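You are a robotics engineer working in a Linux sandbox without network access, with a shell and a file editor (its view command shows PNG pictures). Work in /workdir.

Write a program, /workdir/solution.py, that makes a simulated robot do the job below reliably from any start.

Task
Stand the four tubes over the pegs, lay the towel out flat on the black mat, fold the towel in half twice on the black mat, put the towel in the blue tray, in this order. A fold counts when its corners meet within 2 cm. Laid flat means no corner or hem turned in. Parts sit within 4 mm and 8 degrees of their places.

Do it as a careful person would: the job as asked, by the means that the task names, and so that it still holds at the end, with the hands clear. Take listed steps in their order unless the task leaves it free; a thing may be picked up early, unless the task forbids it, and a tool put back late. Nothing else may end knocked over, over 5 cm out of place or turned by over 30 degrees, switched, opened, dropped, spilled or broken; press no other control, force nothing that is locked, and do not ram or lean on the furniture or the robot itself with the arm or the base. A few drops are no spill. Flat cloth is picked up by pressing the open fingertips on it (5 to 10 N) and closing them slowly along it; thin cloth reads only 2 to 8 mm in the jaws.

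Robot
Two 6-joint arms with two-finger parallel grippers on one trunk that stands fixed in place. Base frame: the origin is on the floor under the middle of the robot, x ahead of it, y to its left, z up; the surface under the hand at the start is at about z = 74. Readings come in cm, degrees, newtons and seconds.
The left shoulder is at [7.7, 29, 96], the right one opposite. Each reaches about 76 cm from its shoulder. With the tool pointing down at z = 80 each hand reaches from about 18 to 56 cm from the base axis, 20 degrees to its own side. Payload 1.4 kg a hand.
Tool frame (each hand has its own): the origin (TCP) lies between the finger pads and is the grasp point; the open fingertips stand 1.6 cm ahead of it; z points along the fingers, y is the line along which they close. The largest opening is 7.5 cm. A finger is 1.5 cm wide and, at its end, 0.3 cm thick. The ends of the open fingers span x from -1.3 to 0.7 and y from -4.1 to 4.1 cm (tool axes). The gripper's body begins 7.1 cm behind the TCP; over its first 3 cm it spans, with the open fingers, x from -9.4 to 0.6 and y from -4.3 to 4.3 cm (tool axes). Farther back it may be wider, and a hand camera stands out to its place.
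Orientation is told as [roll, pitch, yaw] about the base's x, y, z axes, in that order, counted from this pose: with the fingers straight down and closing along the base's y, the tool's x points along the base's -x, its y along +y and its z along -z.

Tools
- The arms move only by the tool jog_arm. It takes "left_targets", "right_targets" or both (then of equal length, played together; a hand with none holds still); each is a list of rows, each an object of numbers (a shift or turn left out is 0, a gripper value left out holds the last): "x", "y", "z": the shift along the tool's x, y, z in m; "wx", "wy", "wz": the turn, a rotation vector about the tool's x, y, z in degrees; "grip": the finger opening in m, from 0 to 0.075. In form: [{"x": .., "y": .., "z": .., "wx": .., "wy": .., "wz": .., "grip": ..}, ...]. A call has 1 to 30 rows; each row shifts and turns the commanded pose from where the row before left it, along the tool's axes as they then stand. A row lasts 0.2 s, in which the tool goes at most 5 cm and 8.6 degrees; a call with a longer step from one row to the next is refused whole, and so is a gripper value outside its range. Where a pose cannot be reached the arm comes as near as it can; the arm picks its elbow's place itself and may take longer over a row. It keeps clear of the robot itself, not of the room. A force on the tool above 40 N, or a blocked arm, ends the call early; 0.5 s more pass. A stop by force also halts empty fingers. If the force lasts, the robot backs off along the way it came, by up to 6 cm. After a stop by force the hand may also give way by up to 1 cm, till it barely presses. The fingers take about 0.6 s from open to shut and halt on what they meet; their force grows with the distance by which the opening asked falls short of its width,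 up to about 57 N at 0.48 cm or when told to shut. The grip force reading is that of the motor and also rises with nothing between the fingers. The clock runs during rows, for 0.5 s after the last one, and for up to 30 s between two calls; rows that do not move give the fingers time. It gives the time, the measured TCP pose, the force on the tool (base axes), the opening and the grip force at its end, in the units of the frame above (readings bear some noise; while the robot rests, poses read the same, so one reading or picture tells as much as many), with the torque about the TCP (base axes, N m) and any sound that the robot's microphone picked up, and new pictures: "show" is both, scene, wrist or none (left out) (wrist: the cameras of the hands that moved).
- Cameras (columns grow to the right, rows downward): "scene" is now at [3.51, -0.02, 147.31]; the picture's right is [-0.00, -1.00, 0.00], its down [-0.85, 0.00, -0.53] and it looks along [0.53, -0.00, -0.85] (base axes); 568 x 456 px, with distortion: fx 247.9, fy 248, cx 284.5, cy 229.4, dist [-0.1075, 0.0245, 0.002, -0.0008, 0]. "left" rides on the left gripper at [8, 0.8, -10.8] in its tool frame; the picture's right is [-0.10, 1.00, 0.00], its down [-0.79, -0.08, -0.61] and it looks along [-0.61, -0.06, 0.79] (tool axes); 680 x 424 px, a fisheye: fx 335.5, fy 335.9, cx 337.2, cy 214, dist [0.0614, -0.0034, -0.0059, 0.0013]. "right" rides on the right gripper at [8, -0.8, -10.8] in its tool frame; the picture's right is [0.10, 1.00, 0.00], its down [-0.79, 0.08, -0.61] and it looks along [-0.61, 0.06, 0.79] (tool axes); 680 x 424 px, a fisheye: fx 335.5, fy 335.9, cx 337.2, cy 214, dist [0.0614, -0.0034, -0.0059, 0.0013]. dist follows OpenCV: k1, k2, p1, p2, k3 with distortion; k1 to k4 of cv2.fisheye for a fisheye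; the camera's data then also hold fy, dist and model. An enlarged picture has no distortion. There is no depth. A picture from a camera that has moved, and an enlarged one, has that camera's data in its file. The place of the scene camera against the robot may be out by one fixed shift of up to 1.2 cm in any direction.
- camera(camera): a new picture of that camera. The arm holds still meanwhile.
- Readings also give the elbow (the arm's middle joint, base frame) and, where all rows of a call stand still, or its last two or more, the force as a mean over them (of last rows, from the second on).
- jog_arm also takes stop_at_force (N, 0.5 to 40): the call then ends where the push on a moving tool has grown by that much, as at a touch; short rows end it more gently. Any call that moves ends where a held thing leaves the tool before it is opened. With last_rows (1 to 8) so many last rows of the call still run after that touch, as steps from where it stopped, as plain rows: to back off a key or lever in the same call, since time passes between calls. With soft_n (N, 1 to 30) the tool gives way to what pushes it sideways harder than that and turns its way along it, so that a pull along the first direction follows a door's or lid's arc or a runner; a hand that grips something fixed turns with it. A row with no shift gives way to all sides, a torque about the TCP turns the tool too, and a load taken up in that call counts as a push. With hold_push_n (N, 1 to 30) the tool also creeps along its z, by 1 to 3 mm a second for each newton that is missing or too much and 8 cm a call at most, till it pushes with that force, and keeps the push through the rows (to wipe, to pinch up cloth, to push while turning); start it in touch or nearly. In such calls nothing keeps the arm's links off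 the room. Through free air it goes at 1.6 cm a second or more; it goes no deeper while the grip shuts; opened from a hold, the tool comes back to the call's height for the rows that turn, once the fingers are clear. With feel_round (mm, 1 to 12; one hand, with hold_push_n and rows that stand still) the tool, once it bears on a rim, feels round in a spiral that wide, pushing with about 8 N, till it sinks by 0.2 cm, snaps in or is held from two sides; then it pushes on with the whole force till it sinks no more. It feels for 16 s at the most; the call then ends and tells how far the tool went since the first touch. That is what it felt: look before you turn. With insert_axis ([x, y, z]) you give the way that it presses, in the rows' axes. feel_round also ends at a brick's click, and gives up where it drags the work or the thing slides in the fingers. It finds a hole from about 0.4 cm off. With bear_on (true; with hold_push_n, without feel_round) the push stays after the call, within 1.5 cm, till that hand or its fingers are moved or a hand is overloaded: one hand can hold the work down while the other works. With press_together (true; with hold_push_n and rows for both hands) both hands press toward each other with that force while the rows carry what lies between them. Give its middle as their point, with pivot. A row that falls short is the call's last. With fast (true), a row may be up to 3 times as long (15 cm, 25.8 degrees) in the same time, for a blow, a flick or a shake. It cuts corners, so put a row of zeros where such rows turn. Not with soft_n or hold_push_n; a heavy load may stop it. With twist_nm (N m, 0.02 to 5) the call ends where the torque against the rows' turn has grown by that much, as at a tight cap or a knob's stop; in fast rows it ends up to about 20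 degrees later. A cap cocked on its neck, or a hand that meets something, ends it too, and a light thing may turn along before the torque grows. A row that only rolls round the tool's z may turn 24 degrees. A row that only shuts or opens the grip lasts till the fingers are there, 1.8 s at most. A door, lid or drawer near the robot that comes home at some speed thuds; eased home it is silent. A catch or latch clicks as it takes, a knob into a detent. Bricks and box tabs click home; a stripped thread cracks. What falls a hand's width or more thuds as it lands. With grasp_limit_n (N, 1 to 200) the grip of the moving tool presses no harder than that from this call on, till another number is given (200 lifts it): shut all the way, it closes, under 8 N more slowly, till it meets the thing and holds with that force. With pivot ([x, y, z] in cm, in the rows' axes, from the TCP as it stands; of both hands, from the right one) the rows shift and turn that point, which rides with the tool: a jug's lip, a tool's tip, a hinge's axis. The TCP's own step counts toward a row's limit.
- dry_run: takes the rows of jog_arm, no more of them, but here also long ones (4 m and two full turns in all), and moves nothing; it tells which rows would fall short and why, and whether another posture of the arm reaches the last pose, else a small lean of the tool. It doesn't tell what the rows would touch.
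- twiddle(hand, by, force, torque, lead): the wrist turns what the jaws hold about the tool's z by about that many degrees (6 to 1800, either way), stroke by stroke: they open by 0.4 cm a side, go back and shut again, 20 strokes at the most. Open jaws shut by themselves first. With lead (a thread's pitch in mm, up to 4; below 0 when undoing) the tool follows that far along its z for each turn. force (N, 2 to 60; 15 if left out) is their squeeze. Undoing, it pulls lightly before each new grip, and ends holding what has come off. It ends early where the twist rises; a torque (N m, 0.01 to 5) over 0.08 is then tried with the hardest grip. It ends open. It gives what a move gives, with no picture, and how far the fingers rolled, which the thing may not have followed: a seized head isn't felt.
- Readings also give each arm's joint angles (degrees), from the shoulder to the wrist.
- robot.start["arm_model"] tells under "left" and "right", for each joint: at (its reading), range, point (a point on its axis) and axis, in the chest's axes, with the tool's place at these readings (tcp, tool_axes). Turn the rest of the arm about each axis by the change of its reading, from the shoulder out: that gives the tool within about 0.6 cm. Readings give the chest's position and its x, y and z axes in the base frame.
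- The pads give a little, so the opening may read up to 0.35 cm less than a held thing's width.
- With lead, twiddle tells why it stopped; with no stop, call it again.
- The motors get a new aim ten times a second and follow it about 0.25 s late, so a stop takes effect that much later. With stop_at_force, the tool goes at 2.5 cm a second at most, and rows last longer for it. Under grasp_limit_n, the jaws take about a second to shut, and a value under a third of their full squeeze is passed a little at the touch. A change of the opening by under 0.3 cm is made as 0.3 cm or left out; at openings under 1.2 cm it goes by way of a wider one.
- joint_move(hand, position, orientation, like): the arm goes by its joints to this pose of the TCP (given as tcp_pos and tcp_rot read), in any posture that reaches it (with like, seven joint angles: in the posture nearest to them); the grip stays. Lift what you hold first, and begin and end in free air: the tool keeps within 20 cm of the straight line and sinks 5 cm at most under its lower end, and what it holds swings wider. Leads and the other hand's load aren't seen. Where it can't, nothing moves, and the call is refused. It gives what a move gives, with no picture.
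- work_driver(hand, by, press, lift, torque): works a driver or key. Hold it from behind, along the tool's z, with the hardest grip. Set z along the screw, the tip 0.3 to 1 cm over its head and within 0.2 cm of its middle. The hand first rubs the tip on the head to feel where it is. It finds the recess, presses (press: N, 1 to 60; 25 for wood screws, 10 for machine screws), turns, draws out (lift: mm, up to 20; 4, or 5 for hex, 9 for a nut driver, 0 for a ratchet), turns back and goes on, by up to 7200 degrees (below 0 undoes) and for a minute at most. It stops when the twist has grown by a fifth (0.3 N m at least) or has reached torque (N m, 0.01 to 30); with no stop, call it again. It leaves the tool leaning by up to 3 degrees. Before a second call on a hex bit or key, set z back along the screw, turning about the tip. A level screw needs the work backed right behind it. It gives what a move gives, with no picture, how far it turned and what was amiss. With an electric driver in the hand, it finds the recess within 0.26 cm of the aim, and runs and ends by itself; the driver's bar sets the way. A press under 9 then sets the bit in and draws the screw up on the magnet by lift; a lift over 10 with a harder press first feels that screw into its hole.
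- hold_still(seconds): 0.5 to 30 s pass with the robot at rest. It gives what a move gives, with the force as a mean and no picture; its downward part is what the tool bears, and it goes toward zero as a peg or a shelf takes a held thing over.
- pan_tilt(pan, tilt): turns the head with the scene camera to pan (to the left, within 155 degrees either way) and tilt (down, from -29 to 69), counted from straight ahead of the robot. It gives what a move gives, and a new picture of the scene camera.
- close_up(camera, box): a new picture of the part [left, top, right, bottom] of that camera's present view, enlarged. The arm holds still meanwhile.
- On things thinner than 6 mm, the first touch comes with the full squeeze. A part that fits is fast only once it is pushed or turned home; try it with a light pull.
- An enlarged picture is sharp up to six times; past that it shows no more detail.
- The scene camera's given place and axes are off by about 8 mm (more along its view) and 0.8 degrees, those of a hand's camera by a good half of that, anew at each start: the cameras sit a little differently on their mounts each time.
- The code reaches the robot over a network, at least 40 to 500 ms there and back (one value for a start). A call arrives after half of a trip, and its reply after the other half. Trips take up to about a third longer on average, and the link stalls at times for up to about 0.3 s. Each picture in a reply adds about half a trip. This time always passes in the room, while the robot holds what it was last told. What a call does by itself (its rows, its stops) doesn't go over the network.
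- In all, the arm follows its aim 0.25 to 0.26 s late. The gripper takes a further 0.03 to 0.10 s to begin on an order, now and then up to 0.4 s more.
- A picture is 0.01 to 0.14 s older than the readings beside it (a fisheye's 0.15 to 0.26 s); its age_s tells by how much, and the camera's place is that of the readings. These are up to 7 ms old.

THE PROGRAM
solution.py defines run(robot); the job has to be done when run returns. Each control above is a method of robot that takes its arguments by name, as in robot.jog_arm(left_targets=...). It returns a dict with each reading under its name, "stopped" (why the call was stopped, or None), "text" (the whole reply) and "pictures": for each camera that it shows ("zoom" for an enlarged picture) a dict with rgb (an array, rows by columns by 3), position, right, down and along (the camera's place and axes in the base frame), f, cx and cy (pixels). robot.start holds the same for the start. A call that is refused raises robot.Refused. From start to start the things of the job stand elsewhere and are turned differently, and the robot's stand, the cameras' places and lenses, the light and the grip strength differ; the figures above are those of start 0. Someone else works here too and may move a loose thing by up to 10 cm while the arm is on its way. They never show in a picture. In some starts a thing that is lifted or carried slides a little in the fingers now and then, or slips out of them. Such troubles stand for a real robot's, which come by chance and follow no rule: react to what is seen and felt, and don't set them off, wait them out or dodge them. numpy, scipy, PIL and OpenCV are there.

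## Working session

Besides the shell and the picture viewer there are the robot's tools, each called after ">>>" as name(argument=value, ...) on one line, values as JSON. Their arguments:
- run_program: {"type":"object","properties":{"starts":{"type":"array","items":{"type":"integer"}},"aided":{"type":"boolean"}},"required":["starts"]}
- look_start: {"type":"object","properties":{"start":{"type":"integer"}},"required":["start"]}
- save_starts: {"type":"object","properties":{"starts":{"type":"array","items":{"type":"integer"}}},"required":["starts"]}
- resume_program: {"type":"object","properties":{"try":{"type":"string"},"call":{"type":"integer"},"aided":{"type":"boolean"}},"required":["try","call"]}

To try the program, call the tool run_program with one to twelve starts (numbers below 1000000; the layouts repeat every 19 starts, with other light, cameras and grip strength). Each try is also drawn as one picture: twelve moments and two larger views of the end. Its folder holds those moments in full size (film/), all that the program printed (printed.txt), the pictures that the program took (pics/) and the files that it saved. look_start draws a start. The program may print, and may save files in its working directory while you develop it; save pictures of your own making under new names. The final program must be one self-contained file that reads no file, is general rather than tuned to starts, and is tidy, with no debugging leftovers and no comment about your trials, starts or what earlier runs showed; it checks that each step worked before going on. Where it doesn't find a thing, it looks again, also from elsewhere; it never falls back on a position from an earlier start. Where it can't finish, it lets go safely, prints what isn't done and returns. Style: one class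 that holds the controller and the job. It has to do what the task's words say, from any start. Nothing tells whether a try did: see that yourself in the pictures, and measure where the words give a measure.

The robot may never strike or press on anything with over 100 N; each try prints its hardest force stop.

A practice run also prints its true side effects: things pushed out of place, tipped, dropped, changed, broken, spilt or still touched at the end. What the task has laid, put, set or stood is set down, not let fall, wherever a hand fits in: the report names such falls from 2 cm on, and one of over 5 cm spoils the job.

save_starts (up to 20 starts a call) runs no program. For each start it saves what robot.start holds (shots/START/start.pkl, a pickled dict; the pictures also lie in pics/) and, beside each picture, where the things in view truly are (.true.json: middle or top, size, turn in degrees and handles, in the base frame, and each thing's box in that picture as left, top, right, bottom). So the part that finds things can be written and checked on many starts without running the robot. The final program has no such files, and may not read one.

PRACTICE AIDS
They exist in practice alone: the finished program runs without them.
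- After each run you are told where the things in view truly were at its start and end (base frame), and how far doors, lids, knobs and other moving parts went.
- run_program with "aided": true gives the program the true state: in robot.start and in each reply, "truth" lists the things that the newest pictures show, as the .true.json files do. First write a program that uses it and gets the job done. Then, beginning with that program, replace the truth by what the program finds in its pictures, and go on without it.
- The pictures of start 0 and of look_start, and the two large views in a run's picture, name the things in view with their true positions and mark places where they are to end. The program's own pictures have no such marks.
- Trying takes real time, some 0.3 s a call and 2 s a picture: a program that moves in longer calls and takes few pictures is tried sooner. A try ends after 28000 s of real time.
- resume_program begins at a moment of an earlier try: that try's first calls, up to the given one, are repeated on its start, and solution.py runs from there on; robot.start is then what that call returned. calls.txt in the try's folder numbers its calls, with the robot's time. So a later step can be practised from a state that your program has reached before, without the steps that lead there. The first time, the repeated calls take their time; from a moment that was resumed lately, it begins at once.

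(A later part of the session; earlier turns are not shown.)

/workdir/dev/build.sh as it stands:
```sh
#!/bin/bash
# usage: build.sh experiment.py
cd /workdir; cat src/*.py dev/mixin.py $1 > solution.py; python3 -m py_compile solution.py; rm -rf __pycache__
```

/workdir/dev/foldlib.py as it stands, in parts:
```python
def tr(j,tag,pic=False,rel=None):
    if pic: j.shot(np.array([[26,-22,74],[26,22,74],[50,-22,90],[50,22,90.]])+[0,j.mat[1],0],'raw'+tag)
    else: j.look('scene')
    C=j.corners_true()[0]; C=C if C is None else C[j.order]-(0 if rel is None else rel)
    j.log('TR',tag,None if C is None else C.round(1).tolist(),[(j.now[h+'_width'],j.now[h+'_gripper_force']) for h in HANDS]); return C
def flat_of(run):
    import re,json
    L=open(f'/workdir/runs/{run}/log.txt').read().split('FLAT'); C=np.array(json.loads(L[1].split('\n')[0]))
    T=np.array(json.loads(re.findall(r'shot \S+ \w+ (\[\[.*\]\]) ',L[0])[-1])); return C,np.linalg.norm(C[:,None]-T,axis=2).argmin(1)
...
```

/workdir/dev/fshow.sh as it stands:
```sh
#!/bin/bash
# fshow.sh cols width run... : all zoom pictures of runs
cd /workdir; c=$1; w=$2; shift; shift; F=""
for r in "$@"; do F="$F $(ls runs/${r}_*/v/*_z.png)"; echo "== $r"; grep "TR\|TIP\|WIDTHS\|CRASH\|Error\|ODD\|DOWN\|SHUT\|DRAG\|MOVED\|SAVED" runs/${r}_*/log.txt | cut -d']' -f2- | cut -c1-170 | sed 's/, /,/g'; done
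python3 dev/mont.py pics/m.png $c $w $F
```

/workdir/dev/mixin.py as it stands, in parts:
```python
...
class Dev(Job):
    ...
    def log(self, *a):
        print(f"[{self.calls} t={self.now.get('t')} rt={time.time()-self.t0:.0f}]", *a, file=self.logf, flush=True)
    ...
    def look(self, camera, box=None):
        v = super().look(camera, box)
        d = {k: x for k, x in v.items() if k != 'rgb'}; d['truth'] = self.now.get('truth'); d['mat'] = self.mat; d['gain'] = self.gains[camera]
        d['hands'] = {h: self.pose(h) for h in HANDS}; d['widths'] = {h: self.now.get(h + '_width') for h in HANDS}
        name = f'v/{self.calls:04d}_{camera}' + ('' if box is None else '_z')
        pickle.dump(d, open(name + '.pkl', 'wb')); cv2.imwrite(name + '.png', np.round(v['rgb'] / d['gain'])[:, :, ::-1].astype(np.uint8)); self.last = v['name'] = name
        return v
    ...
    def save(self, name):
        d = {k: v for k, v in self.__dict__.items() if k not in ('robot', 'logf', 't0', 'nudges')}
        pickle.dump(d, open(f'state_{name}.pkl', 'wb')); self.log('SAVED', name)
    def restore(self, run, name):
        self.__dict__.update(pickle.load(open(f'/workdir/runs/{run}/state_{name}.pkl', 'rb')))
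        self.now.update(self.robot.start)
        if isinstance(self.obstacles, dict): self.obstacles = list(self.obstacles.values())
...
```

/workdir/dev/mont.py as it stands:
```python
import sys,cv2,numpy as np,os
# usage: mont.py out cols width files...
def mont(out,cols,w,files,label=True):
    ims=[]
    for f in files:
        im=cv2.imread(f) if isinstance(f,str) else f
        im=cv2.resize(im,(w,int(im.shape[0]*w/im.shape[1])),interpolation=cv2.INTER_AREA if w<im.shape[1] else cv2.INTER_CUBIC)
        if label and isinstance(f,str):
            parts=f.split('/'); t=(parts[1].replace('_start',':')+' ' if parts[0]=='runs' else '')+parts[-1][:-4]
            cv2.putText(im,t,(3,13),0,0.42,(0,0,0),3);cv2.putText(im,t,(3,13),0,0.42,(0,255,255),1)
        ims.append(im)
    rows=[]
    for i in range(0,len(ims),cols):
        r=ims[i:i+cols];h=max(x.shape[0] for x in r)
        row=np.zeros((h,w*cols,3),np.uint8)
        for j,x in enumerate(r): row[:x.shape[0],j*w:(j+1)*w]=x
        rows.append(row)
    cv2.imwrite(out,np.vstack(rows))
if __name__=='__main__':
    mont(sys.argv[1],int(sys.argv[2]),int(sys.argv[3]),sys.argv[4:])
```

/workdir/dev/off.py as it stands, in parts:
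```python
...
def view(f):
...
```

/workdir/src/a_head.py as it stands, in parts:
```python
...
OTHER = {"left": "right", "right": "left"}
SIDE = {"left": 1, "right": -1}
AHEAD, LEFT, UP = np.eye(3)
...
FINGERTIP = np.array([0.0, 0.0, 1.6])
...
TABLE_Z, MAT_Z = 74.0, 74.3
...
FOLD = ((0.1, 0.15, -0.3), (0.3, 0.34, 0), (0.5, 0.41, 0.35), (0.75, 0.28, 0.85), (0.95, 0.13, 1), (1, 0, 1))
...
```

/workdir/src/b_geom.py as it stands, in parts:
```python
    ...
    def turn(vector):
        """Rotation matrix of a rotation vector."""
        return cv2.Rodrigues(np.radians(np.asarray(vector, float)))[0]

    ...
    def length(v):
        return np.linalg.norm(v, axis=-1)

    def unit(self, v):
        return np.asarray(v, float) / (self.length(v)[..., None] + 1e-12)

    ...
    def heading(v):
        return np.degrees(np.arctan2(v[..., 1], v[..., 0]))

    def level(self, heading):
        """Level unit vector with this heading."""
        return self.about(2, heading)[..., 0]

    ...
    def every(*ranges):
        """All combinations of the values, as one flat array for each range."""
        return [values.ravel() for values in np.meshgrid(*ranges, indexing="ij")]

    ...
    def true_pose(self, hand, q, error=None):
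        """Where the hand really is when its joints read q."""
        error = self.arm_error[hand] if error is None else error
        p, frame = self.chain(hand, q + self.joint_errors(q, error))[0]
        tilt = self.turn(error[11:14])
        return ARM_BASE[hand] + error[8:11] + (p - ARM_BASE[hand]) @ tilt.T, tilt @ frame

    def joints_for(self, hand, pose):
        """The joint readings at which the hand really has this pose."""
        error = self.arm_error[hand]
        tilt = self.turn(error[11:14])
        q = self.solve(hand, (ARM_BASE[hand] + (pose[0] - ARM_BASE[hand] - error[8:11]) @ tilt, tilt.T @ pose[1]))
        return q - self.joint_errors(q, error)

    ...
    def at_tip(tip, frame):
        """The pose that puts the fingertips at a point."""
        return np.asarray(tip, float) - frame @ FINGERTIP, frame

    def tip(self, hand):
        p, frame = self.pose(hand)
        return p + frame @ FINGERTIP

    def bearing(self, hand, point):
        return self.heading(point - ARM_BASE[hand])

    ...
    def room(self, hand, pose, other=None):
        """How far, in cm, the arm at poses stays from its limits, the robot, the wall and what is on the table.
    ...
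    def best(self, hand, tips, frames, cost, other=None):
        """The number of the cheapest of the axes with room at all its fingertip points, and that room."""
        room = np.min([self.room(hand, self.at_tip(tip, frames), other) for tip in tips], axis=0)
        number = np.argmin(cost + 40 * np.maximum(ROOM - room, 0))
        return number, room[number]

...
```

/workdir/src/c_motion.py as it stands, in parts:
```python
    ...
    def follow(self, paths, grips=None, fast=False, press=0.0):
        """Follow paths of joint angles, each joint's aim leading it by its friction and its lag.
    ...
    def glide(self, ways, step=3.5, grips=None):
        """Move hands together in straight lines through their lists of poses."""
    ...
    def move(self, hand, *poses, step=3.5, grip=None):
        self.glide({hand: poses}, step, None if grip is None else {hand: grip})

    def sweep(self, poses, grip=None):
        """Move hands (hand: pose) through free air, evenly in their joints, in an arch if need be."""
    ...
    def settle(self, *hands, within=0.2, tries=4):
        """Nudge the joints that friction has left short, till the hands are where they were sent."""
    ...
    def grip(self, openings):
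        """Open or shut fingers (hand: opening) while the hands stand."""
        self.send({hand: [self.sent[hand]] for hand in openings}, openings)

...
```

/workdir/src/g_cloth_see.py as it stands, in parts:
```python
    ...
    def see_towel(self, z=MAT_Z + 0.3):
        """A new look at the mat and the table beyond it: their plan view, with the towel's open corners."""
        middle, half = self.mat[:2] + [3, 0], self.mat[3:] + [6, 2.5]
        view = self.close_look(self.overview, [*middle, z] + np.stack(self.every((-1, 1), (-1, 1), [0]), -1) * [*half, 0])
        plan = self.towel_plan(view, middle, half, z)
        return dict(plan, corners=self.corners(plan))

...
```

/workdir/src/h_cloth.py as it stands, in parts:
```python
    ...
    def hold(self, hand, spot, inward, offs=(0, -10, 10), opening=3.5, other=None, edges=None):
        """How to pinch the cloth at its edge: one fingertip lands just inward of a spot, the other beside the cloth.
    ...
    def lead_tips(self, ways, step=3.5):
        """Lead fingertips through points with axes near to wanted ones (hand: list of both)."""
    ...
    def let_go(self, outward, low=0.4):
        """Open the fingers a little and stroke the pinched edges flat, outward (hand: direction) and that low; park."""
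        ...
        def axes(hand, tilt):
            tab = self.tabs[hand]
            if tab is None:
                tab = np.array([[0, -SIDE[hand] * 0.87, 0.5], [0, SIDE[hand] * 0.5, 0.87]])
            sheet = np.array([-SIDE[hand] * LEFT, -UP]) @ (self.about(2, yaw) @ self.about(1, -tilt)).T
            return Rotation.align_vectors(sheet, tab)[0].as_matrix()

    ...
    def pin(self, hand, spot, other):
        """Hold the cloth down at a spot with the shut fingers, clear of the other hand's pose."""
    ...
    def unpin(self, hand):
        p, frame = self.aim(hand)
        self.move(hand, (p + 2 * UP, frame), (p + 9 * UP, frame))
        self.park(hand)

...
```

>>> resume_program(try="065_start45", call=227, aided=true)

```text
start 45: the program ran to its end; ended at 449 s after 37 calls; force stops 0; side effects: none; picture: runs/069_start45/film.png
truly, at the start (base frame, cm): peg drainer middle [55.0, -24.6, 76.5], turned -86.0 degrees; rinsed tube middle [61.5, -34.4, 77.3], turned -159.0 degrees; rinsed tube middle [44.9, -22.8, 77.3], turned 165.0 degrees; rinsed tube middle [37.8, -25.8, 77.3], turned -52.0 degrees; rinsed tube middle [35.7, -33.3, 77.3], turned -124.0 degrees; towel middle [55.4, 40.7, 75.9], its own corners [[50.9, 46.1, 77.2], [50.3, 31.8, 74.5], [63.6, 32.1, 74.5], [62.6, 49.1, 74.8]], 30% lying open; black mat top [43.0, 3.5, 74.3], turned -90.0 degrees; tray top [33.5, 39.2, 74.4], turned -93.0 degrees; blue tray middle [33.5, 39.2, 75.1], turned -93.0 degrees; low tub middle [55.8, 40.6, 76.0], turned -88.0 degrees
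truly, at the end (base frame, cm): peg drainer middle [55.0, -24.6, 76.5], turned -86.0 degrees; rinsed tube middle [61.5, -34.4, 77.3], turned -159.0 degrees; rinsed tube middle [44.9, -22.8, 77.3], turned 165.0 degrees; rinsed tube middle [37.8, -25.8, 77.3], turned -52.0 degrees; rinsed tube middle [35.7, -33.3, 77.3], turned -124.0 degrees; towel middle [34.9, 10.7, 75.0], its own corners [[37.0, 5.4, 76.2], [29.3, 19.0, 74.4], [28.2, 18.7, 74.9], [29.4, 19.6, 74.8]], 27% lying open; black mat top [43.0, 3.5, 74.3], turned -90.0 degrees; tray top [33.5, 39.2, 74.4], turned -93.0 degrees; blue tray middle [33.5, 39.2, 75.1], turned -93.0 degrees; low tub middle [55.8, 40.6, 76.0], turned -88.0 degrees
```

```bash
cd /workdir; dev/fshow.sh 6 330 067 068 069
```

```text
== 067
 TR start [[28.5,18.6,74.9],[29.4,-15.1,74.9],[28.2,19.0,75.9],[28.8,-13.9,76.1]] [(1.5,0.1),(1.52,0.0)]
 DOWN [-0.02 -0.06 -0.35]
 WIDTHS [(2.34,5.9)] [(0.58,9.0)] [(0.58,8.6)]
 SHUT [-0.37  0.6  -0.31]
 TR lift [[-4.1,31.9,-1.1],[-2.7,-1.9,-0.8],[-4.7,31.8,0.1],[-4.1,0.0,2.0]] [(0.0,46.2),(0.2,59.7)]
 ODD jog_arm {'stopped': 'stopped in row 9 (right hand): the force on the tool passed its limit at 40 N (the readings are from after the stop); the commanded pose is now 
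 CRASH Traceback (most recent call last):
== 068
 TR start [[28.5,18.6,74.9],[29.4,-15.1,74.9],[28.2,19.0,75.9],[28.8,-13.9,76.1]] [(1.5,0.1),(1.52,0.0)]
 DOWN [-0.2  -0.1  -0.36]
 WIDTHS [(2.36,6.3)] [(0.56,7.4)] [(0.56,7.1)]
 SHUT [-0.43  0.49 -0.28]
 TR lift [[-3.2,31.5,-1.5],[-1.9,-0.0,1.5],[-5.3,30.5,-1.3],[-0.9,0.9,3.1]] [(0.0,46.2),(0.28,60.2)]
 TR top [[-7.9,17.2,-12.0],[-1.9,0.0,1.5],[-10.0,16.2,-11.7],[-0.8,1.1,2.9]] [(0.0,45.8),(0.28,59.8)]
 TR low [[-3.8,3.8,-3.7],[-1.9,0.2,1.6],[-5.9,2.8,-3.5],[-1.3,1.4,3.1]] [(0.0,45.7),(0.28,60.1)]
 TR end [[-2.6,2.3,-1.5],[-1.8,0.2,1.5],[-4.8,1.3,-1.3],[-1.1,1.4,2.9]] [(0.0,45.9),(0.28,60.1)]
 TIP [ 2.5  -2.58  1.85]
 TR end [[-0.1,-0.3,0.4],[0.7,-2.4,3.4],[-2.3,-1.3,0.6],[1.4,-1.2,4.8]] [(0.0,45.9),(0.28,60.1)]
 TR open [[-0.2,-0.3,0.3],[-0.1,-3.8,1.8],[-2.4,-1.4,0.6],[0.3,-3.3,3.1]] [(0.0,45.9),(1.46,0.1)]
 TR wiped [[-0.2,-0.3,0.3],[0.2,1.1,1.4],[-2.3,-1.3,0.8],[-0.3,1.9,0.1]] [(0.0,46.0),(1.46,0.1)]
 SAVED fold2
== 069
 TR start [[28.5,18.6,74.9],[29.4,-15.1,74.9],[28.2,19.0,75.9],[28.8,-13.9,76.1]] [(1.5,0.1),(1.52,0.0)]
 DOWN [-0.09 -0.13 -0.41]
 WIDTHS [(2.24,6.4)] [(0.6,21.9)] [(0.6,22.6)]
 SHUT [-0.5   0.55 -0.25]
 TR lift [[-6.2,31.4,-1.2],[-5.5,-2.2,-0.8],[-6.7,31.1,-0.1],[-6.1,-1.6,1.0]] [(0.0,45.8),(0.18,60.5)]
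 TR top [[-6.2,17.3,-12.0],[5.4,-7.1,-8.6],[-6.8,17.0,-11.0],[0.0,-4.7,-0.7]] [(0.0,45.6),(0.18,59.8)]
 TR low [[-6.2,3.7,-3.5],[2.7,-11.5,-2.1],[-6.9,3.4,-2.5],[0.8,-3.7,1.4]] [(0.0,46.1),(0.18,59.6)]
 TR end [[-6.2,2.5,-1.2],[2.0,-11.7,0.3],[-7.0,2.2,-0.3],[0.8,-2.9,2.2]] [(0.0,46.0),(0.18,59.6)]
 TIP [ 6.36 -2.72  1.65]
 TR end [[0.2,-0.2,0.4],[8.3,-14.4,1.9],[-0.6,-0.5,1.3],[7.2,-5.7,3.9]] [(0.0,46.0),(0.18,59.6)]
 TR open [[0.2,-0.2,0.4],[8.3,-14.4,1.9],[-0.6,-0.5,1.3],[7.3,-5.4,3.6]] [(0.0,46.3),(1.48,0.0)]
 TR wiped [[0.1,-0.2,0.1],[7.7,-13.8,1.9],[-1.0,-0.5,0.6],[0.2,0.4,0.5]] [(0.0,46.0),(1.48,0.1)]
 SAVED fold2
```

View /workdir/pics/m.png

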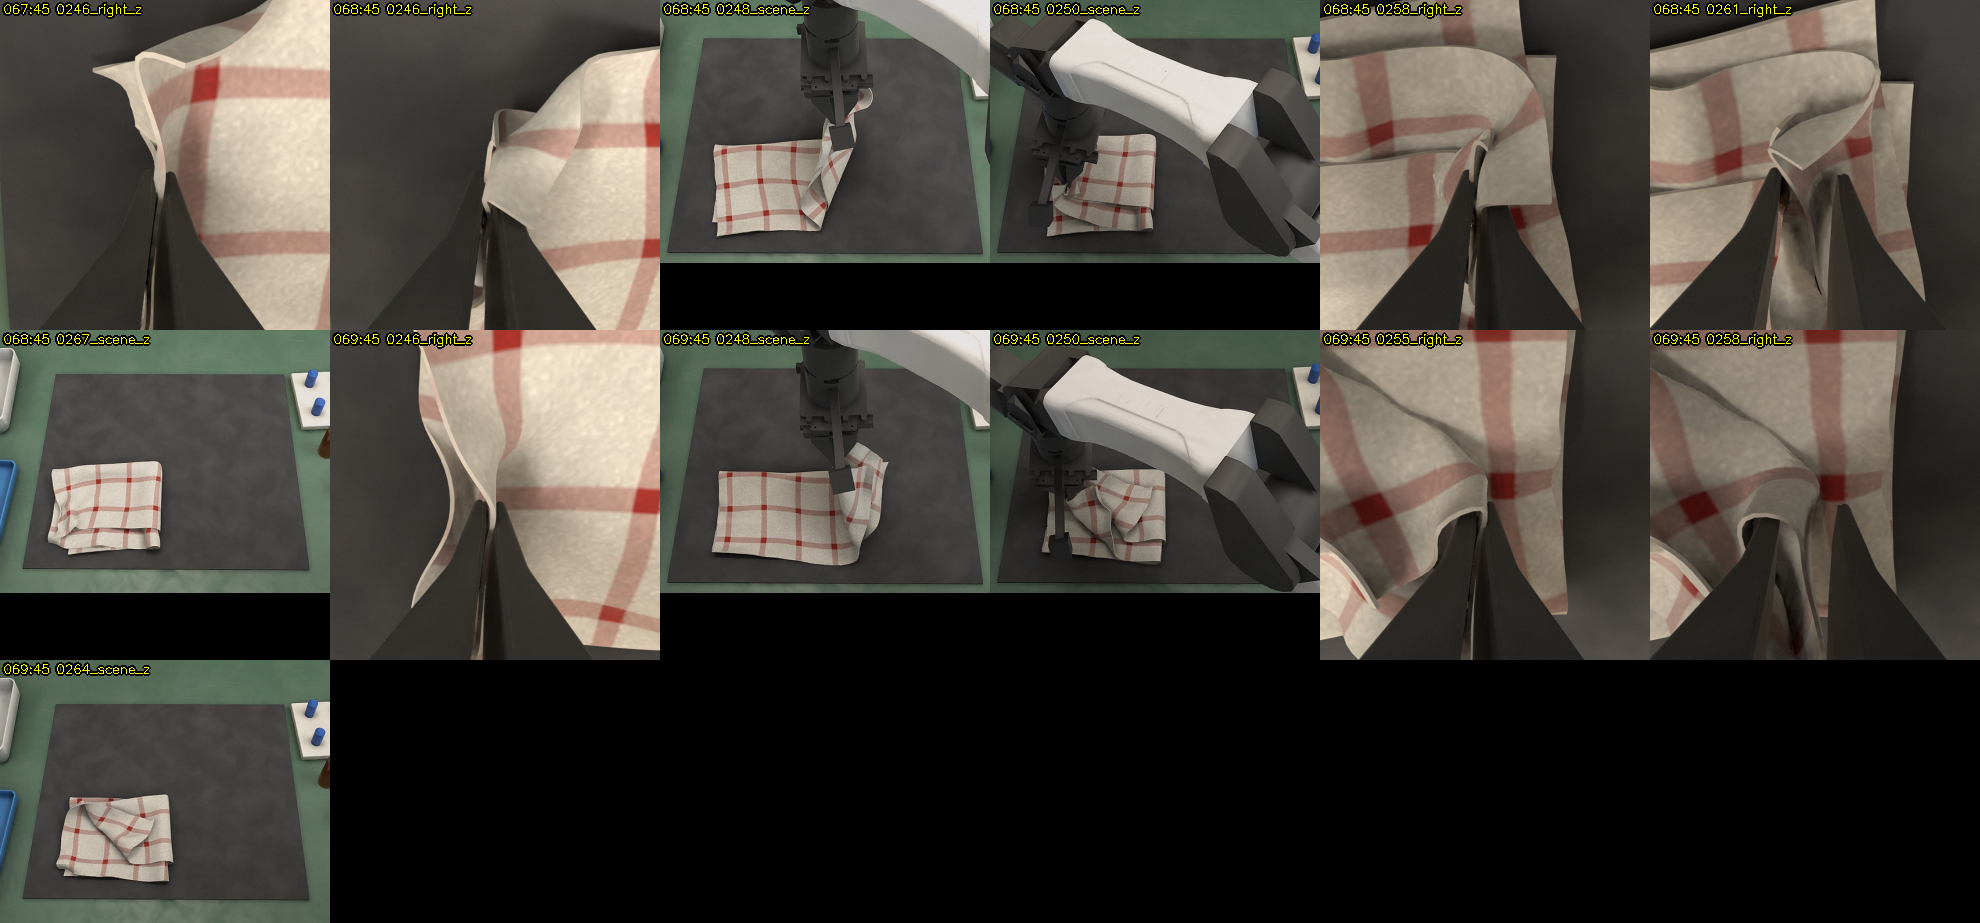

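```bash
cd /workdir; tail -4 runs/067_start45/calls.txt | cut -c1-900; grep ODD runs/067_start45/log.txt | cut -c1-600; grep -n "^2[34][0-9]" runs/065_start42/calls.txt | tail -14| cut -c1-200; ls runs/067_start45 runs/067_start45/film; python3 dev/mont.py pics/m.png 3 600 $(ls runs/067_start45/film/* | tail -3)
```

```text
245 426.8 s camera
246 427.1 s close_up
247 429.6 s jog_arm
248 430.6 s joint_move
[247 t=429.6 rt=47] ODD jog_arm {'stopped': 'stopped in row 9 (right hand): the force on the tool passed its limit at 40 N (the readings are from after the stop); the commanded pose is now the measured one', 'stopped in row 9 (right hand)': 'the force on the tool passed its limit at 40 N (the readings are from after the stop); the commanded pose is now the measured one'}
236:236 429.7 s jog_arm
237:237 431.8 s jog_arm
238:238 433.0 s hold_still
239:239 435.3 s jog_arm
240:240 436.6 s jog_arm
241:241 437.5 s joint_move
242:242 438.4 s joint_move
243:243 439.6 s jog_arm
244:244 441.7 s jog_arm
245:245 445.6 s jog_arm
246:246 446.7 s jog_arm
247:247 448.6 s jog_arm
248:248 452.7 s jog_arm
249:249 452.9 s close_up
runs/067_start45:
calls.txt
film
film.png
log.txt
pics
printed.txt
solution.py
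v

runs/067_start45/film:
00_399s.png
01_399s.png
02_399s.png
03_399s.png
04_399s.png
05_422s.png
06_422s.png
07_427s.png
08_427s.png
09_427s.png
10_431s.png
11_431s.png
```

View /workdir/pics/m.png

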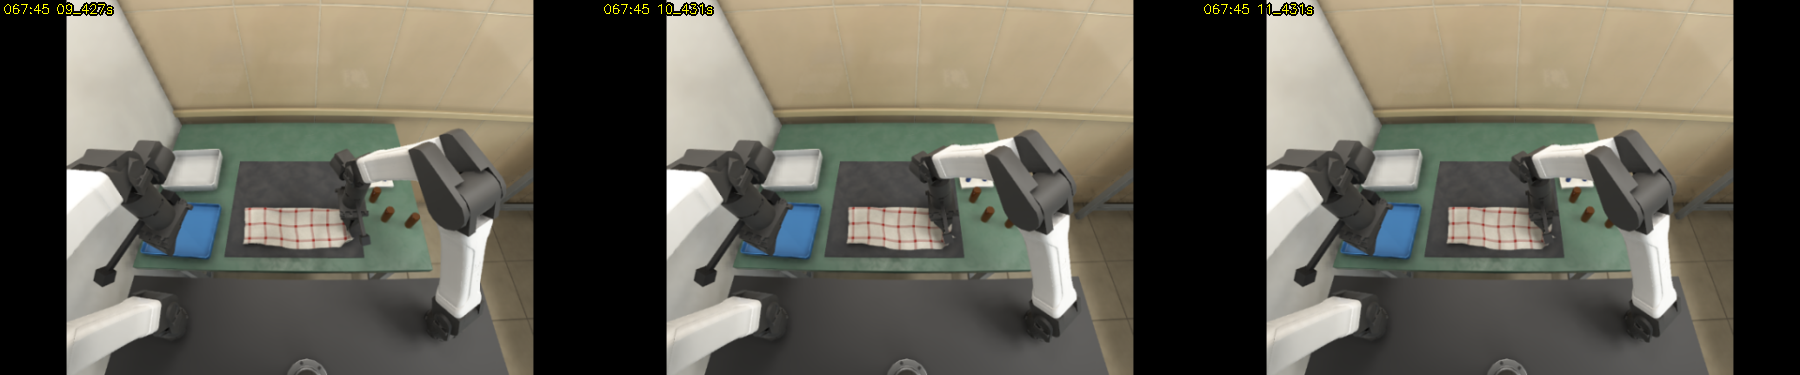

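```bash
cd /workdir; cat > dev/t29.py <<'E'
import sys; sys.path.insert(0,'dev'); from off import *
j=job('065_start45','fold1'); v=view('runs/067_start45/v/0246_right_z'); h='right'
j.goal[h]=j.joints_for(h,v['hands'][h]); j.sent[h]=j.goal[h].copy()
start,end=np.array([29.4,-15.1,74.3]),np.array([28.5,18.6,74.3]); along=j.unit(end-start); ahead=np.cross(UP,along)*-1; a=4
H=j.hold(h,start+a*ahead+1.9*along,along,opening=4.2); way=end+a*ahead-2.8*along-H['tip']; L=j.length(way)
P=[(H['tip']+s*way+max(z*L,1.6)*UP,j.turn(t*10*np.cross(UP,along))@H['frame']) for s,z,t in FOLD]
def send(aims,*a):
    for q in aims[h]:
        p,F=j.true_pose(h,q); print(q.round(0),p+F@FINGERTIP,F[:,2],j.room(h,(p,F)).round(1))
j.send=send; j.lead_tips({h:P[:3]},2)
E
python3 dev/t29.py; cat runs/067_start45/printed.txt | head
```

```text
[ 30.  29. 110.  37.   5.  29.] [ 32.63 -11.47  78.59] [-0.02  0.07 -1.  ] 6.3
[ 31.  28. 107.  39.   6.  30.] [ 32.88 -10.2   80.11] [-0.02  0.1  -0.99] 7.5
[ 33.  28. 104.  43.   3.  32.] [33.06 -9.91 81.12] [ 0.    0.05 -1.  ] 8.5
[ 35.  29. 101.  46.   2.  34.] [32.73 -8.93 81.6 ] [-0.02  0.02 -1.  ] 9.1
[36. 31. 97. 50.  2. 35.] [32.42 -7.96 81.98] [-0.04 -0.   -1.  ] 9.4
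[38. 32. 94. 53.  1. 37.] [32.39 -6.81 83.11] [-0.03 -0.01 -1.  ] 10.3
[40. 33. 89. 57.  1. 39.] [32.35 -5.66 84.24] [-0.03 -0.03 -1.  ] 10.3
[41. 35. 84. 60. -0. 41.] [32.48 -4.09 84.72] [-0.03 -0.04 -1.  ] 9.4
[43. 37. 79. 63. -1. 43.] [32.39 -2.67 85.25] [-0.03 -0.06 -1.  ] 8.3
[45. 40. 73. 67. -1. 44.] [32.29 -1.27 85.78] [-0.03 -0.08 -1.  ] 7.0
[47. 43. 67. 71. -2. 46.] [32.18  0.11 86.32] [-0.03 -0.1  -1.  ] 5.5
[47. 43. 67. 69. -2. 45.] [32.97  1.02 86.1 ] [ 0.   -0.06 -1.  ] 6.5
CRASH Blocked('stopped in row 9 (right hand): the force on the tool passed its limit a
```

```bash
cd /workdir; cat >> dev/foldlib.py <<'E'
def hold3(j,hand,edge,inward,deep=2.2,out=0.9,dip=7,offs=(0,-10,10),other=None):
    off,flip,lean=j.every(offs,(90,-90),range(-30,61,10)); hd=j.heading(inward)+off; U=j.level(hd); w=deep+out
    F=Rotation.from_rotvec(dip*np.cross(U,UP),degrees=True).as_matrix()@j.axes(hd+flip,lean)
    tips=np.r_[edge[:2],MAT_Z+w/2*np.sin(np.radians(dip))]+(deep-w/2)*U
    cost=0.3*np.abs(lean)+0.4*np.abs(off)-5*j.level(hd+flip)@j.level(j.bearing(hand,edge))
    i,room=j.best(hand,[tips,tips+7*UP],F,cost,other)
    return dict(tip=tips[i],frame=F[i],room=room,opening=w,inward=U[i],tab=None)
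def pinch3(j,holds,force=7,sweep=1.0):
    above=lambda z:{h:j.at_tip(H['tip']+z*UP,H['frame']) for h,H in holds.items()}; w=max(H['opening'] for H in holds.values())
    j.sweep(above(7),grip=w); j.glide({h:[p] for h,p in above(1.8).items()},step=2.5); j.settle(*holds,within=0.25,tries=3)
    j.glide({h:[p] for h,p in above(0).items()},step=0.7); j.follow({h:[j.goal[h]] for h in holds},press=force)
    for h,H in holds.items(): j.log('DOWN',j.tip(h)-H['tip'])
    ws=np.r_[np.arange(w-0.35,0.8,-0.35),0,0,0]
    j.follow({h:[j.joints_for(h,j.at_tip(H['tip']+sweep*(w-max(x,0.5))/2*H['inward'],H['frame'])) for x in ws] for h,H in holds.items()},dict.fromkeys(holds,ws),press=force)
    j.tabs.update({h:H['tab'] for h,H in holds.items()})
    for h,H in holds.items(): j.log('SHUT',j.tip(h)-H['tip'],(w-.5)/2,j.now[h+'_width'],j.now[h+'_gripper_force']); H['tip']=H['tip']+sweep*(w-.5)/2*H['inward']
    j.glide({h:[j.at_tip(j.tip(h)+2*UP,H['frame'])] for h,H in holds.items()},step=1.5)
def fold3(j,h,start,end,a=2.5,bulge=5,deep=2.6,dip=7,force=7,sweep=1.0,short=3,tilt=10,pin=True,shape=FOLD,wipe=1.1,step=2,stop=0):
    along=j.unit(end-start); ahead=np.cross(UP,along)*SIDE[h]; o=OTHER[h]
    H=hold3(j,h,start+a*ahead,along,deep,dip=dip)
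    if pin: j.pin(o,start+0.7*(end-start)+6*ahead,j.at_tip(H['tip'],H['frame']))
    pinch3(j,{h:H},force,sweep)
    if pin: j.unpin(o)
    tr(j,'lift',0,j.tip(h)); j.look(h,[240,110,440,235])
    if stop: return
    way=end+a*ahead-short*along-H['tip']; way[2]=0; L=j.length(way)
    P=[(H['tip']+s*way+max(z*L,1.4)*UP+bulge*np.interp(s,[0,.3,.75,1],[0,1,1,0])*ahead,j.turn(t*tilt*np.cross(UP,along))@H['frame']) for s,z,t in shape]
    j.lead_tips({h:P},step)
    j.settle(h); j.log('TIP',j.tip(h)-end); tr(j,'end',0,end); j.look(h,[240,110,440,235])
    j.grip({h:1.5}); tr(j,'open',0,end)
    j.let_go({h:along},wipe); tr(j,'wiped',0,end); j.see_towel(tag='fold2')
E
cat dev/foldlib.py > dev/e31.py; cat >> dev/e31.py <<'E'
def main(j):
    run='065_start45'; j.restore(run,'fold1'); C,j.order=flat_of(run); A=tr(j,'start'); A[:,2]=MAT_Z
    V=[dict(),dict(a=4,pin=False),dict(a=6,dip=11,force=4)][j.run_no-70]
    fold3(j,'right',A[1],A[0],**V); j.save('fold2')
E
dev/build.sh dev/e31.py
```

```text
(no output)
```

>>> resume_program(try="065_start45", call=227, aided=true)

```text
start 45: the program ran to its end; ended at 447 s after 32 calls; force stops 0; side effects: none; picture: runs/070_start45/film.png
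truly, at the start (base frame, cm): peg drainer middle [55.0, -24.6, 76.5], turned -86.0 degrees; rinsed tube middle [61.5, -34.4, 77.3], turned -159.0 degrees; rinsed tube middle [44.9, -22.8, 77.3], turned 165.0 degrees; rinsed tube middle [37.8, -25.8, 77.3], turned -52.0 degrees; rinsed tube middle [35.7, -33.3, 77.3], turned -124.0 degrees; towel middle [55.4, 40.7, 75.9], its own corners [[50.9, 46.1, 77.2], [50.3, 31.8, 74.5], [63.6, 32.1, 74.5], [62.6, 49.1, 74.8]], 30% lying open; black mat top [43.0, 3.5, 74.3], turned -90.0 degrees; tray top [33.5, 39.2, 74.4], turned -93.0 degrees; blue tray middle [33.5, 39.2, 75.1], turned -93.0 degrees; low tub middle [55.8, 40.6, 76.0], turned -88.0 degrees
truly, at the end (base frame, cm): peg drainer middle [55.0, -24.6, 76.5], turned -86.0 degrees; rinsed tube middle [61.5, -34.4, 77.3], turned -159.0 degrees; rinsed tube middle [44.9, -22.8, 77.3], turned 165.0 degrees; rinsed tube middle [37.8, -25.8, 77.3], turned -52.0 degrees; rinsed tube middle [35.7, -33.3, 77.3], turned -124.0 degrees; towel middle [33.5, 9.1, 75.1], its own corners [[25.9, -1.2, 74.4], [29.1, 19.2, 74.5], [27.1, 18.6, 75.2], [29.9, 18.2, 74.8]], 32% lying open; black mat top [43.0, 3.5, 74.3], turned -90.0 degrees; tray top [33.5, 39.2, 74.4], turned -93.0 degrees; blue tray middle [33.5, 39.2, 75.1], turned -93.0 degrees; low tub middle [55.8, 40.6, 76.0], turned -88.0 degrees
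```

>>> resume_program(try="065_start45", call=227, aided=true)

```text
start 45: the program ran to its end; ended at 432 s after 23 calls; force stops 0; side effects: none; picture: runs/071_start45/film.png
truly, at the start (base frame, cm): peg drainer middle [55.0, -24.6, 76.5], turned -86.0 degrees; rinsed tube middle [61.5, -34.4, 77.3], turned -159.0 degrees; rinsed tube middle [44.9, -22.8, 77.3], turned 165.0 degrees; rinsed tube middle [37.8, -25.8, 77.3], turned -52.0 degrees; rinsed tube middle [35.7, -33.3, 77.3], turned -124.0 degrees; towel middle [55.4, 40.7, 75.9], its own corners [[50.9, 46.1, 77.2], [50.3, 31.8, 74.5], [63.6, 32.1, 74.5], [62.6, 49.1, 74.8]], 30% lying open; black mat top [43.0, 3.5, 74.3], turned -90.0 degrees; tray top [33.5, 39.2, 74.4], turned -93.0 degrees; blue tray middle [33.5, 39.2, 75.1], turned -93.0 degrees; low tub middle [55.8, 40.6, 76.0], turned -88.0 degrees
truly, at the end (base frame, cm): peg drainer middle [55.0, -24.6, 76.5], turned -86.0 degrees; rinsed tube middle [61.5, -34.4, 77.3], turned -159.0 degrees; rinsed tube middle [44.9, -22.8, 77.3], turned 165.0 degrees; rinsed tube middle [37.8, -25.8, 77.3], turned -52.0 degrees; rinsed tube middle [35.7, -33.3, 77.3], turned -124.0 degrees; towel middle [33.5, 8.5, 75.1], its own corners [[26.9, -0.4, 74.4], [29.4, 19.0, 74.9], [26.8, 17.3, 74.9], [30.3, 17.6, 74.9]], 32% lying open; black mat top [43.0, 3.5, 74.3], turned -90.0 degrees; tray top [33.5, 39.2, 74.4], turned -93.0 degrees; blue tray middle [33.5, 39.2, 75.1], turned -93.0 degrees; low tub middle [55.8, 40.6, 76.0], turned -88.0 degrees
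```

>>> resume_program(try="065_start45", call=227, aided=true)

```text
start 45: the program ran to its end; ended at 446 s after 30 calls; force stops 0; side effects: none; picture: runs/072_start45/film.png
truly, at the start (base frame, cm): peg drainer middle [55.0, -24.6, 76.5], turned -86.0 degrees; rinsed tube middle [61.5, -34.4, 77.3], turned -159.0 degrees; rinsed tube middle [44.9, -22.8, 77.3], turned 165.0 degrees; rinsed tube middle [37.8, -25.8, 77.3], turned -52.0 degrees; rinsed tube middle [35.7, -33.3, 77.3], turned -124.0 degrees; towel middle [55.4, 40.7, 75.9], its own corners [[50.9, 46.1, 77.2], [50.3, 31.8, 74.5], [63.6, 32.1, 74.5], [62.6, 49.1, 74.8]], 30% lying open; black mat top [43.0, 3.5, 74.3], turned -90.0 degrees; tray top [33.5, 39.2, 74.4], turned -93.0 degrees; blue tray middle [33.5, 39.2, 75.1], turned -93.0 degrees; low tub middle [55.8, 40.6, 76.0], turned -88.0 degrees
truly, at the end (base frame, cm): peg drainer middle [55.0, -24.6, 76.5], turned -86.0 degrees; rinsed tube middle [61.5, -34.4, 77.3], turned -159.0 degrees; rinsed tube middle [44.9, -22.8, 77.3], turned 165.0 degrees; rinsed tube middle [37.8, -25.8, 77.3], turned -52.0 degrees; rinsed tube middle [35.7, -33.3, 77.3], turned -124.0 degrees; towel middle [35.1, 3.0, 74.6], its own corners [[30.1, -14.5, 74.9], [29.2, 19.2, 74.9], [28.8, 19.9, 75.9], [29.6, -13.3, 76.1]], 54% lying open; black mat top [43.0, 3.5, 74.3], turned -90.0 degrees; tray top [33.5, 39.2, 74.4], turned -93.0 degrees; blue tray middle [33.5, 39.2, 75.1], turned -93.0 degrees; low tub middle [55.8, 40.6, 76.0], turned -88.0 degrees
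```

```bash
cd /workdir; dev/fshow.sh 3 480 070 071 072
```

```text
== 070
 TR start [[28.5,18.6,74.9],[29.4,-15.1,74.9],[28.2,19.0,75.9],[28.8,-13.9,76.1]] [(1.5,0.1),(1.52,0.0)]
 DOWN [-0.25 -0.31 -0.42]
 SHUT [-0.21  0.46 -0.39] 1.5 0.18 7.4
 TR lift [[-3.0,32.5,-1.6],[-2.1,-1.3,-1.4],[-4.9,32.0,-1.2],[-0.9,1.1,2.2]] [(0.0,46.0),(0.18,7.1)]
 TIP [ 2.62 -3.06  1.58]
 TR end [[-0.1,0.0,0.4],[-3.2,-21.5,0.1],[-2.1,-0.6,0.4],[0.7,-1.9,2.9]] [(0.0,45.9),(0.18,7.8)]
 TR open [[-0.1,0.0,0.4],[-3.2,-21.5,0.1],[-2.1,-0.6,0.5],[0.9,-1.3,1.1]] [(0.0,45.9),(1.48,0.0)]
 TR wiped [[-0.1,0.0,0.2],[-3.4,-20.4,0.1],[-2.1,-0.6,0.9],[0.7,-1.0,0.5]] [(0.0,46.2),(1.48,0.1)]
 SAVED fold2
== 071
 TR start [[28.5,18.6,74.9],[29.4,-15.1,74.9],[28.2,19.0,75.9],[28.8,-13.9,76.1]] [(1.5,0.1),(1.52,0.0)]
 DOWN [-0.17 -0.22 -0.41]
 SHUT [-0.28  0.14 -0.42] 1.5 0.16 12.3
 TR lift [[-4.0,32.9,-1.0],[-3.3,-0.7,-0.8],[-6.5,31.3,-0.9],[-4.0,-0.4,2.2]] [(1.5,0.0),(0.16,12.0)]
 TIP [ 4.13 -2.79  1.67]
 TR end [[0.2,-0.2,0.6],[-2.4,-19.6,0.1],[-2.4,-1.9,0.6],[1.6,-1.8,0.9]] [(1.5,0.1),(0.16,12.4)]
 TR open [[0.2,-0.2,0.6],[-2.4,-19.6,0.1],[-2.4,-1.9,0.6],[1.0,-1.5,0.6]] [(1.5,0.1),(1.46,0.0)]
 TR wiped [[0.2,-0.2,0.6],[-2.4,-19.6,0.1],[-2.4,-1.9,0.6],[1.1,-1.6,0.6]] [(1.5,0.1),(1.46,0.0)]
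 SAVED fold2
== 072
 TR start [[28.5,18.6,74.9],[29.4,-15.1,74.9],[28.2,19.0,75.9],[28.8,-13.9,76.1]] [(1.5,0.1),(1.52,0.0)]
 DOWN [-0.19 -0.21 -0.37]
 SHUT [-0.3   0.53 -0.43] 1.5 0.0 1.0
 TR lift [[-6.3,32.5,-1.2],[-5.5,-1.2,-1.2],[-6.6,33.2,-0.3],[-6.0,0.0,-0.1]] [(0.0,46.1),(0.0,0.1)]
 TIP [ 5.99 -2.9   1.73]
 TR end [[-0.1,0.0,0.6],[0.7,-33.7,0.6],[-0.4,0.7,1.5],[0.2,-32.5,1.7]] [(0.0,46.2),(0.0,0.0)]
 TR open [[-0.1,0.0,0.6],[0.7,-33.7,0.6],[-0.4,0.7,1.5],[0.2,-32.5,1.7]] [(0.0,45.4),(1.5,0.1)]
 TR wiped [[0.0,0.0,0.6],[0.7,-33.7,0.6],[-0.4,0.7,1.6],[0.2,-32.5,1.8]] [(0.0,45.7),(1.5,0.2)]
 SAVED fold2
```

View /workdir/pics/m.png

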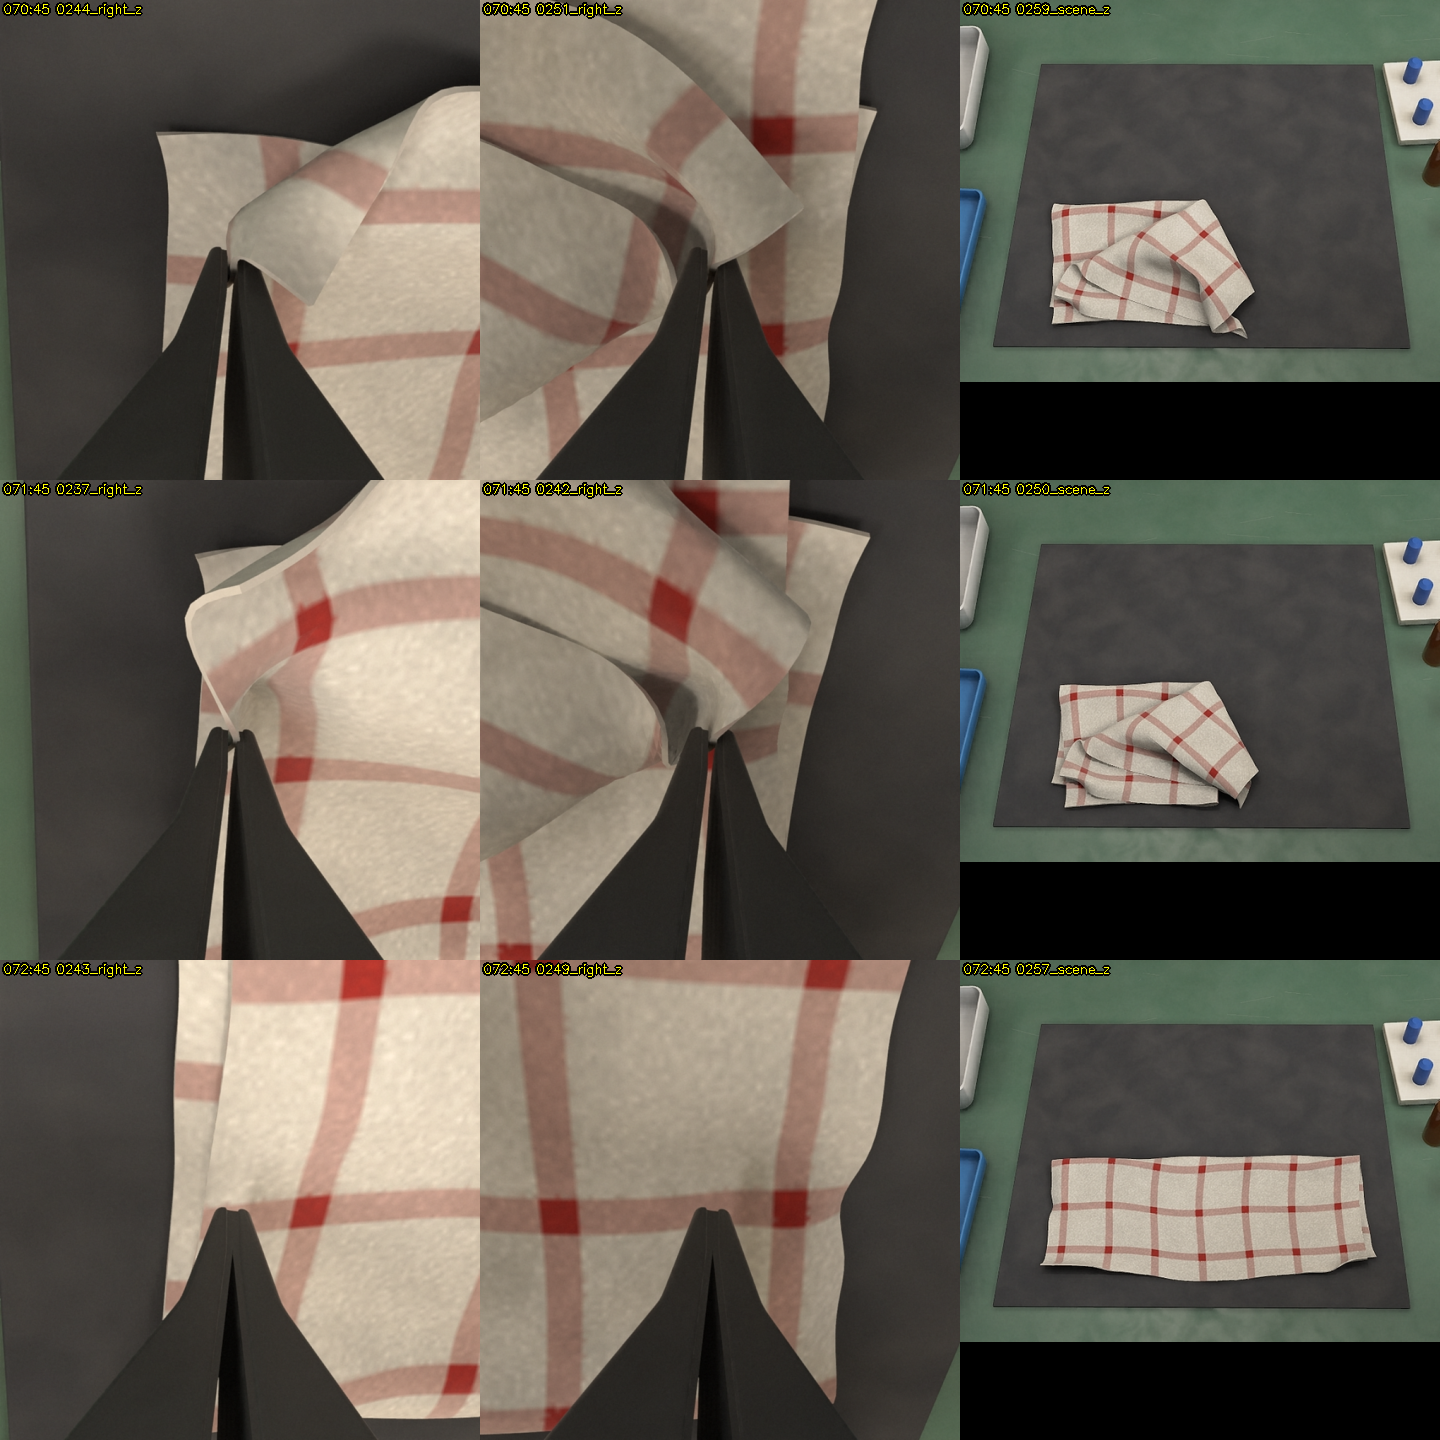

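```bash
cd /workdir; cat >> dev/foldlib.py <<'E'
def pinch4(j,h,edge,inward,deep,out,rise,force=10,still=1.0,cap=15):
    H=hold3(j,h,edge,inward,deep,out,dip=0); U=H['inward']; w0=deep+out; inner=np.r_[edge[:2],MAT_Z]+deep*U
    def at(w,z=0):
        dip=min(np.degrees(np.arcsin(min(rise/max(w,.01),1))),cap); F=j.turn(dip*np.cross(U,UP))@H['frame']; w=max(w,0.5)
        return j.at_tip(inner-(w/2+(1-still)*(w0-w)/2)*U+(z+w/2*np.sin(np.radians(dip)))*UP,F)
    j.sweep({h:at(w0,7)},grip=w0); j.move(h,at(w0,1.8),step=2.5); j.settle(h,within=0.2,tries=3); j.move(h,at(w0,0),step=0.7); j.follow({h:[j.goal[h]]},press=force)
    T=lambda p:(j.tip(h)-p[0]-p[1]@FINGERTIP)@np.c_[U,UP]
    a=T(at(w0)); ws=np.r_[np.arange(w0-0.33,0.8,-0.33),0,0,0]
    j.follow({h:[j.joints_for(h,at(w)) for w in ws]},{h:ws},press=force); j.log('SHUT',a,T(at(0)),j.now[h+'_width'],j.now[h+'_gripper_force'])
    j.tabs[h]=None; H['tip']=np.r_[j.tip(h)[:2],MAT_Z]; j.move(h,j.at_tip(j.tip(h)+2*UP,H['frame']),step=1.5); return H
def probe(j,h,H):
    j.move(h,j.at_tip(H['tip']+5*UP+H['inward'],H['frame'])); j.look(h,[220,90,460,250]); tr(j,'lift',0,j.tip(h))
    j.move(h,j.at_tip(H['tip']+1.2*UP,H['frame']),step=1.5); j.let_go({h:-H['inward']},0.6)
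E
cat dev/foldlib.py > dev/e32.py; cat >> dev/e32.py <<'E'
def main(j):
    run='065_start45'; j.restore(run,'fold1'); C,j.order=flat_of(run); A=tr(j,'start'); A[:,2]=MAT_Z; k=j.run_no-73
    if k<2:
        for h,a in (('right',7),('right',3),('left',7),('left',3)):
            plan=j.see_towel(); P=plan['grid'][plan['cloth']]; P=P[abs(P[:,0]-A[0,0]-a)<0.5]; e=P[np.argmax(P[:,1]*SIDE[h])]
            probe(j,h,pinch4(j,h,e,-SIDE[h]*LEFT,*[(3.2,-0.6,0.25),(2.7,0.7,0.55)][k]))
        j.see_towel()
    else:
        plan=j.see_towel(); P=plan['grid'][plan['cloth']]; h='right'
        def crease(s):
            Q=P[P[:,1]*s>(P[:,1]*s).max()-3]; x=np.percentile(Q[:,0],97)-1.2; Q=P[abs(P[:,0]-x)<0.4]; return np.r_[x,Q[np.argmax(Q[:,1]*s),1],MAT_Z]
        a,b=crease(-1),crease(1); along=j.unit(b-a); j.log(a,b)
        H=pinch4(j,h,a,along,2.4,0.7,0.3); way=b-2.2*along-H['tip']; L=j.length(way); j.look(h,[220,90,460,250])
        Q=[(H['tip']+s*way+max(z*L,1.4)*UP-6*np.interp(s,[0,.3,.75,1],[0,1,1,0])*AHEAD,j.turn(t*10*np.cross(UP,along))@H['frame']) for s,z,t in FOLD]
        j.lead_tips({h:Q[:3]},2); tr(j,'top',1,A[0]); j.lead_tips({h:Q[3:4]},2); tr(j,'low',1,A[0]); j.lead_tips({h:Q[4:]},2); tr(j,'end',0,A[0]); j.let_go({h:along},1.1); tr(j,'wiped',0,A[0]); j.see_towel()
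E
dev/build.sh dev/e32.py
```

```text
(no output)
```

>>> resume_program(try="065_start45", call=227, aided=true)

```text
start 45: the program ran to its end; ended at 494 s after 68 calls; force stops 0; side effects: none; picture: runs/073_start45/film.png
truly, at the start (base frame, cm): peg drainer middle [55.0, -24.6, 76.5], turned -86.0 degrees; rinsed tube middle [61.5, -34.4, 77.3], turned -159.0 degrees; rinsed tube middle [44.9, -22.8, 77.3], turned 165.0 degrees; rinsed tube middle [37.8, -25.8, 77.3], turned -52.0 degrees; rinsed tube middle [35.7, -33.3, 77.3], turned -124.0 degrees; towel middle [55.4, 40.7, 75.9], its own corners [[50.9, 46.1, 77.2], [50.3, 31.8, 74.5], [63.6, 32.1, 74.5], [62.6, 49.1, 74.8]], 30% lying open; black mat top [43.0, 3.5, 74.3], turned -90.0 degrees; tray top [33.5, 39.2, 74.4], turned -93.0 degrees; blue tray middle [33.5, 39.2, 75.1], turned -93.0 degrees; low tub middle [55.8, 40.6, 76.0], turned -88.0 degrees
truly, at the end (base frame, cm): peg drainer middle [55.0, -24.6, 76.5], turned -86.0 degrees; rinsed tube middle [61.5, -34.4, 77.3], turned -159.0 degrees; rinsed tube middle [44.9, -22.8, 77.3], turned 165.0 degrees; rinsed tube middle [37.8, -25.8, 77.3], turned -52.0 degrees; rinsed tube middle [35.7, -33.3, 77.3], turned -124.0 degrees; towel middle [34.9, 2.8, 74.6], its own corners [[30.1, -14.6, 74.8], [29.1, 19.1, 74.6], [28.2, 19.4, 75.6], [29.9, -12.8, 76.5]], 55% lying open; black mat top [43.0, 3.5, 74.3], turned -90.0 degrees; tray top [33.5, 39.2, 74.4], turned -93.0 degrees; blue tray middle [33.5, 39.2, 75.1], turned -93.0 degrees; low tub middle [55.8, 40.6, 76.0], turned -88.0 degrees
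```

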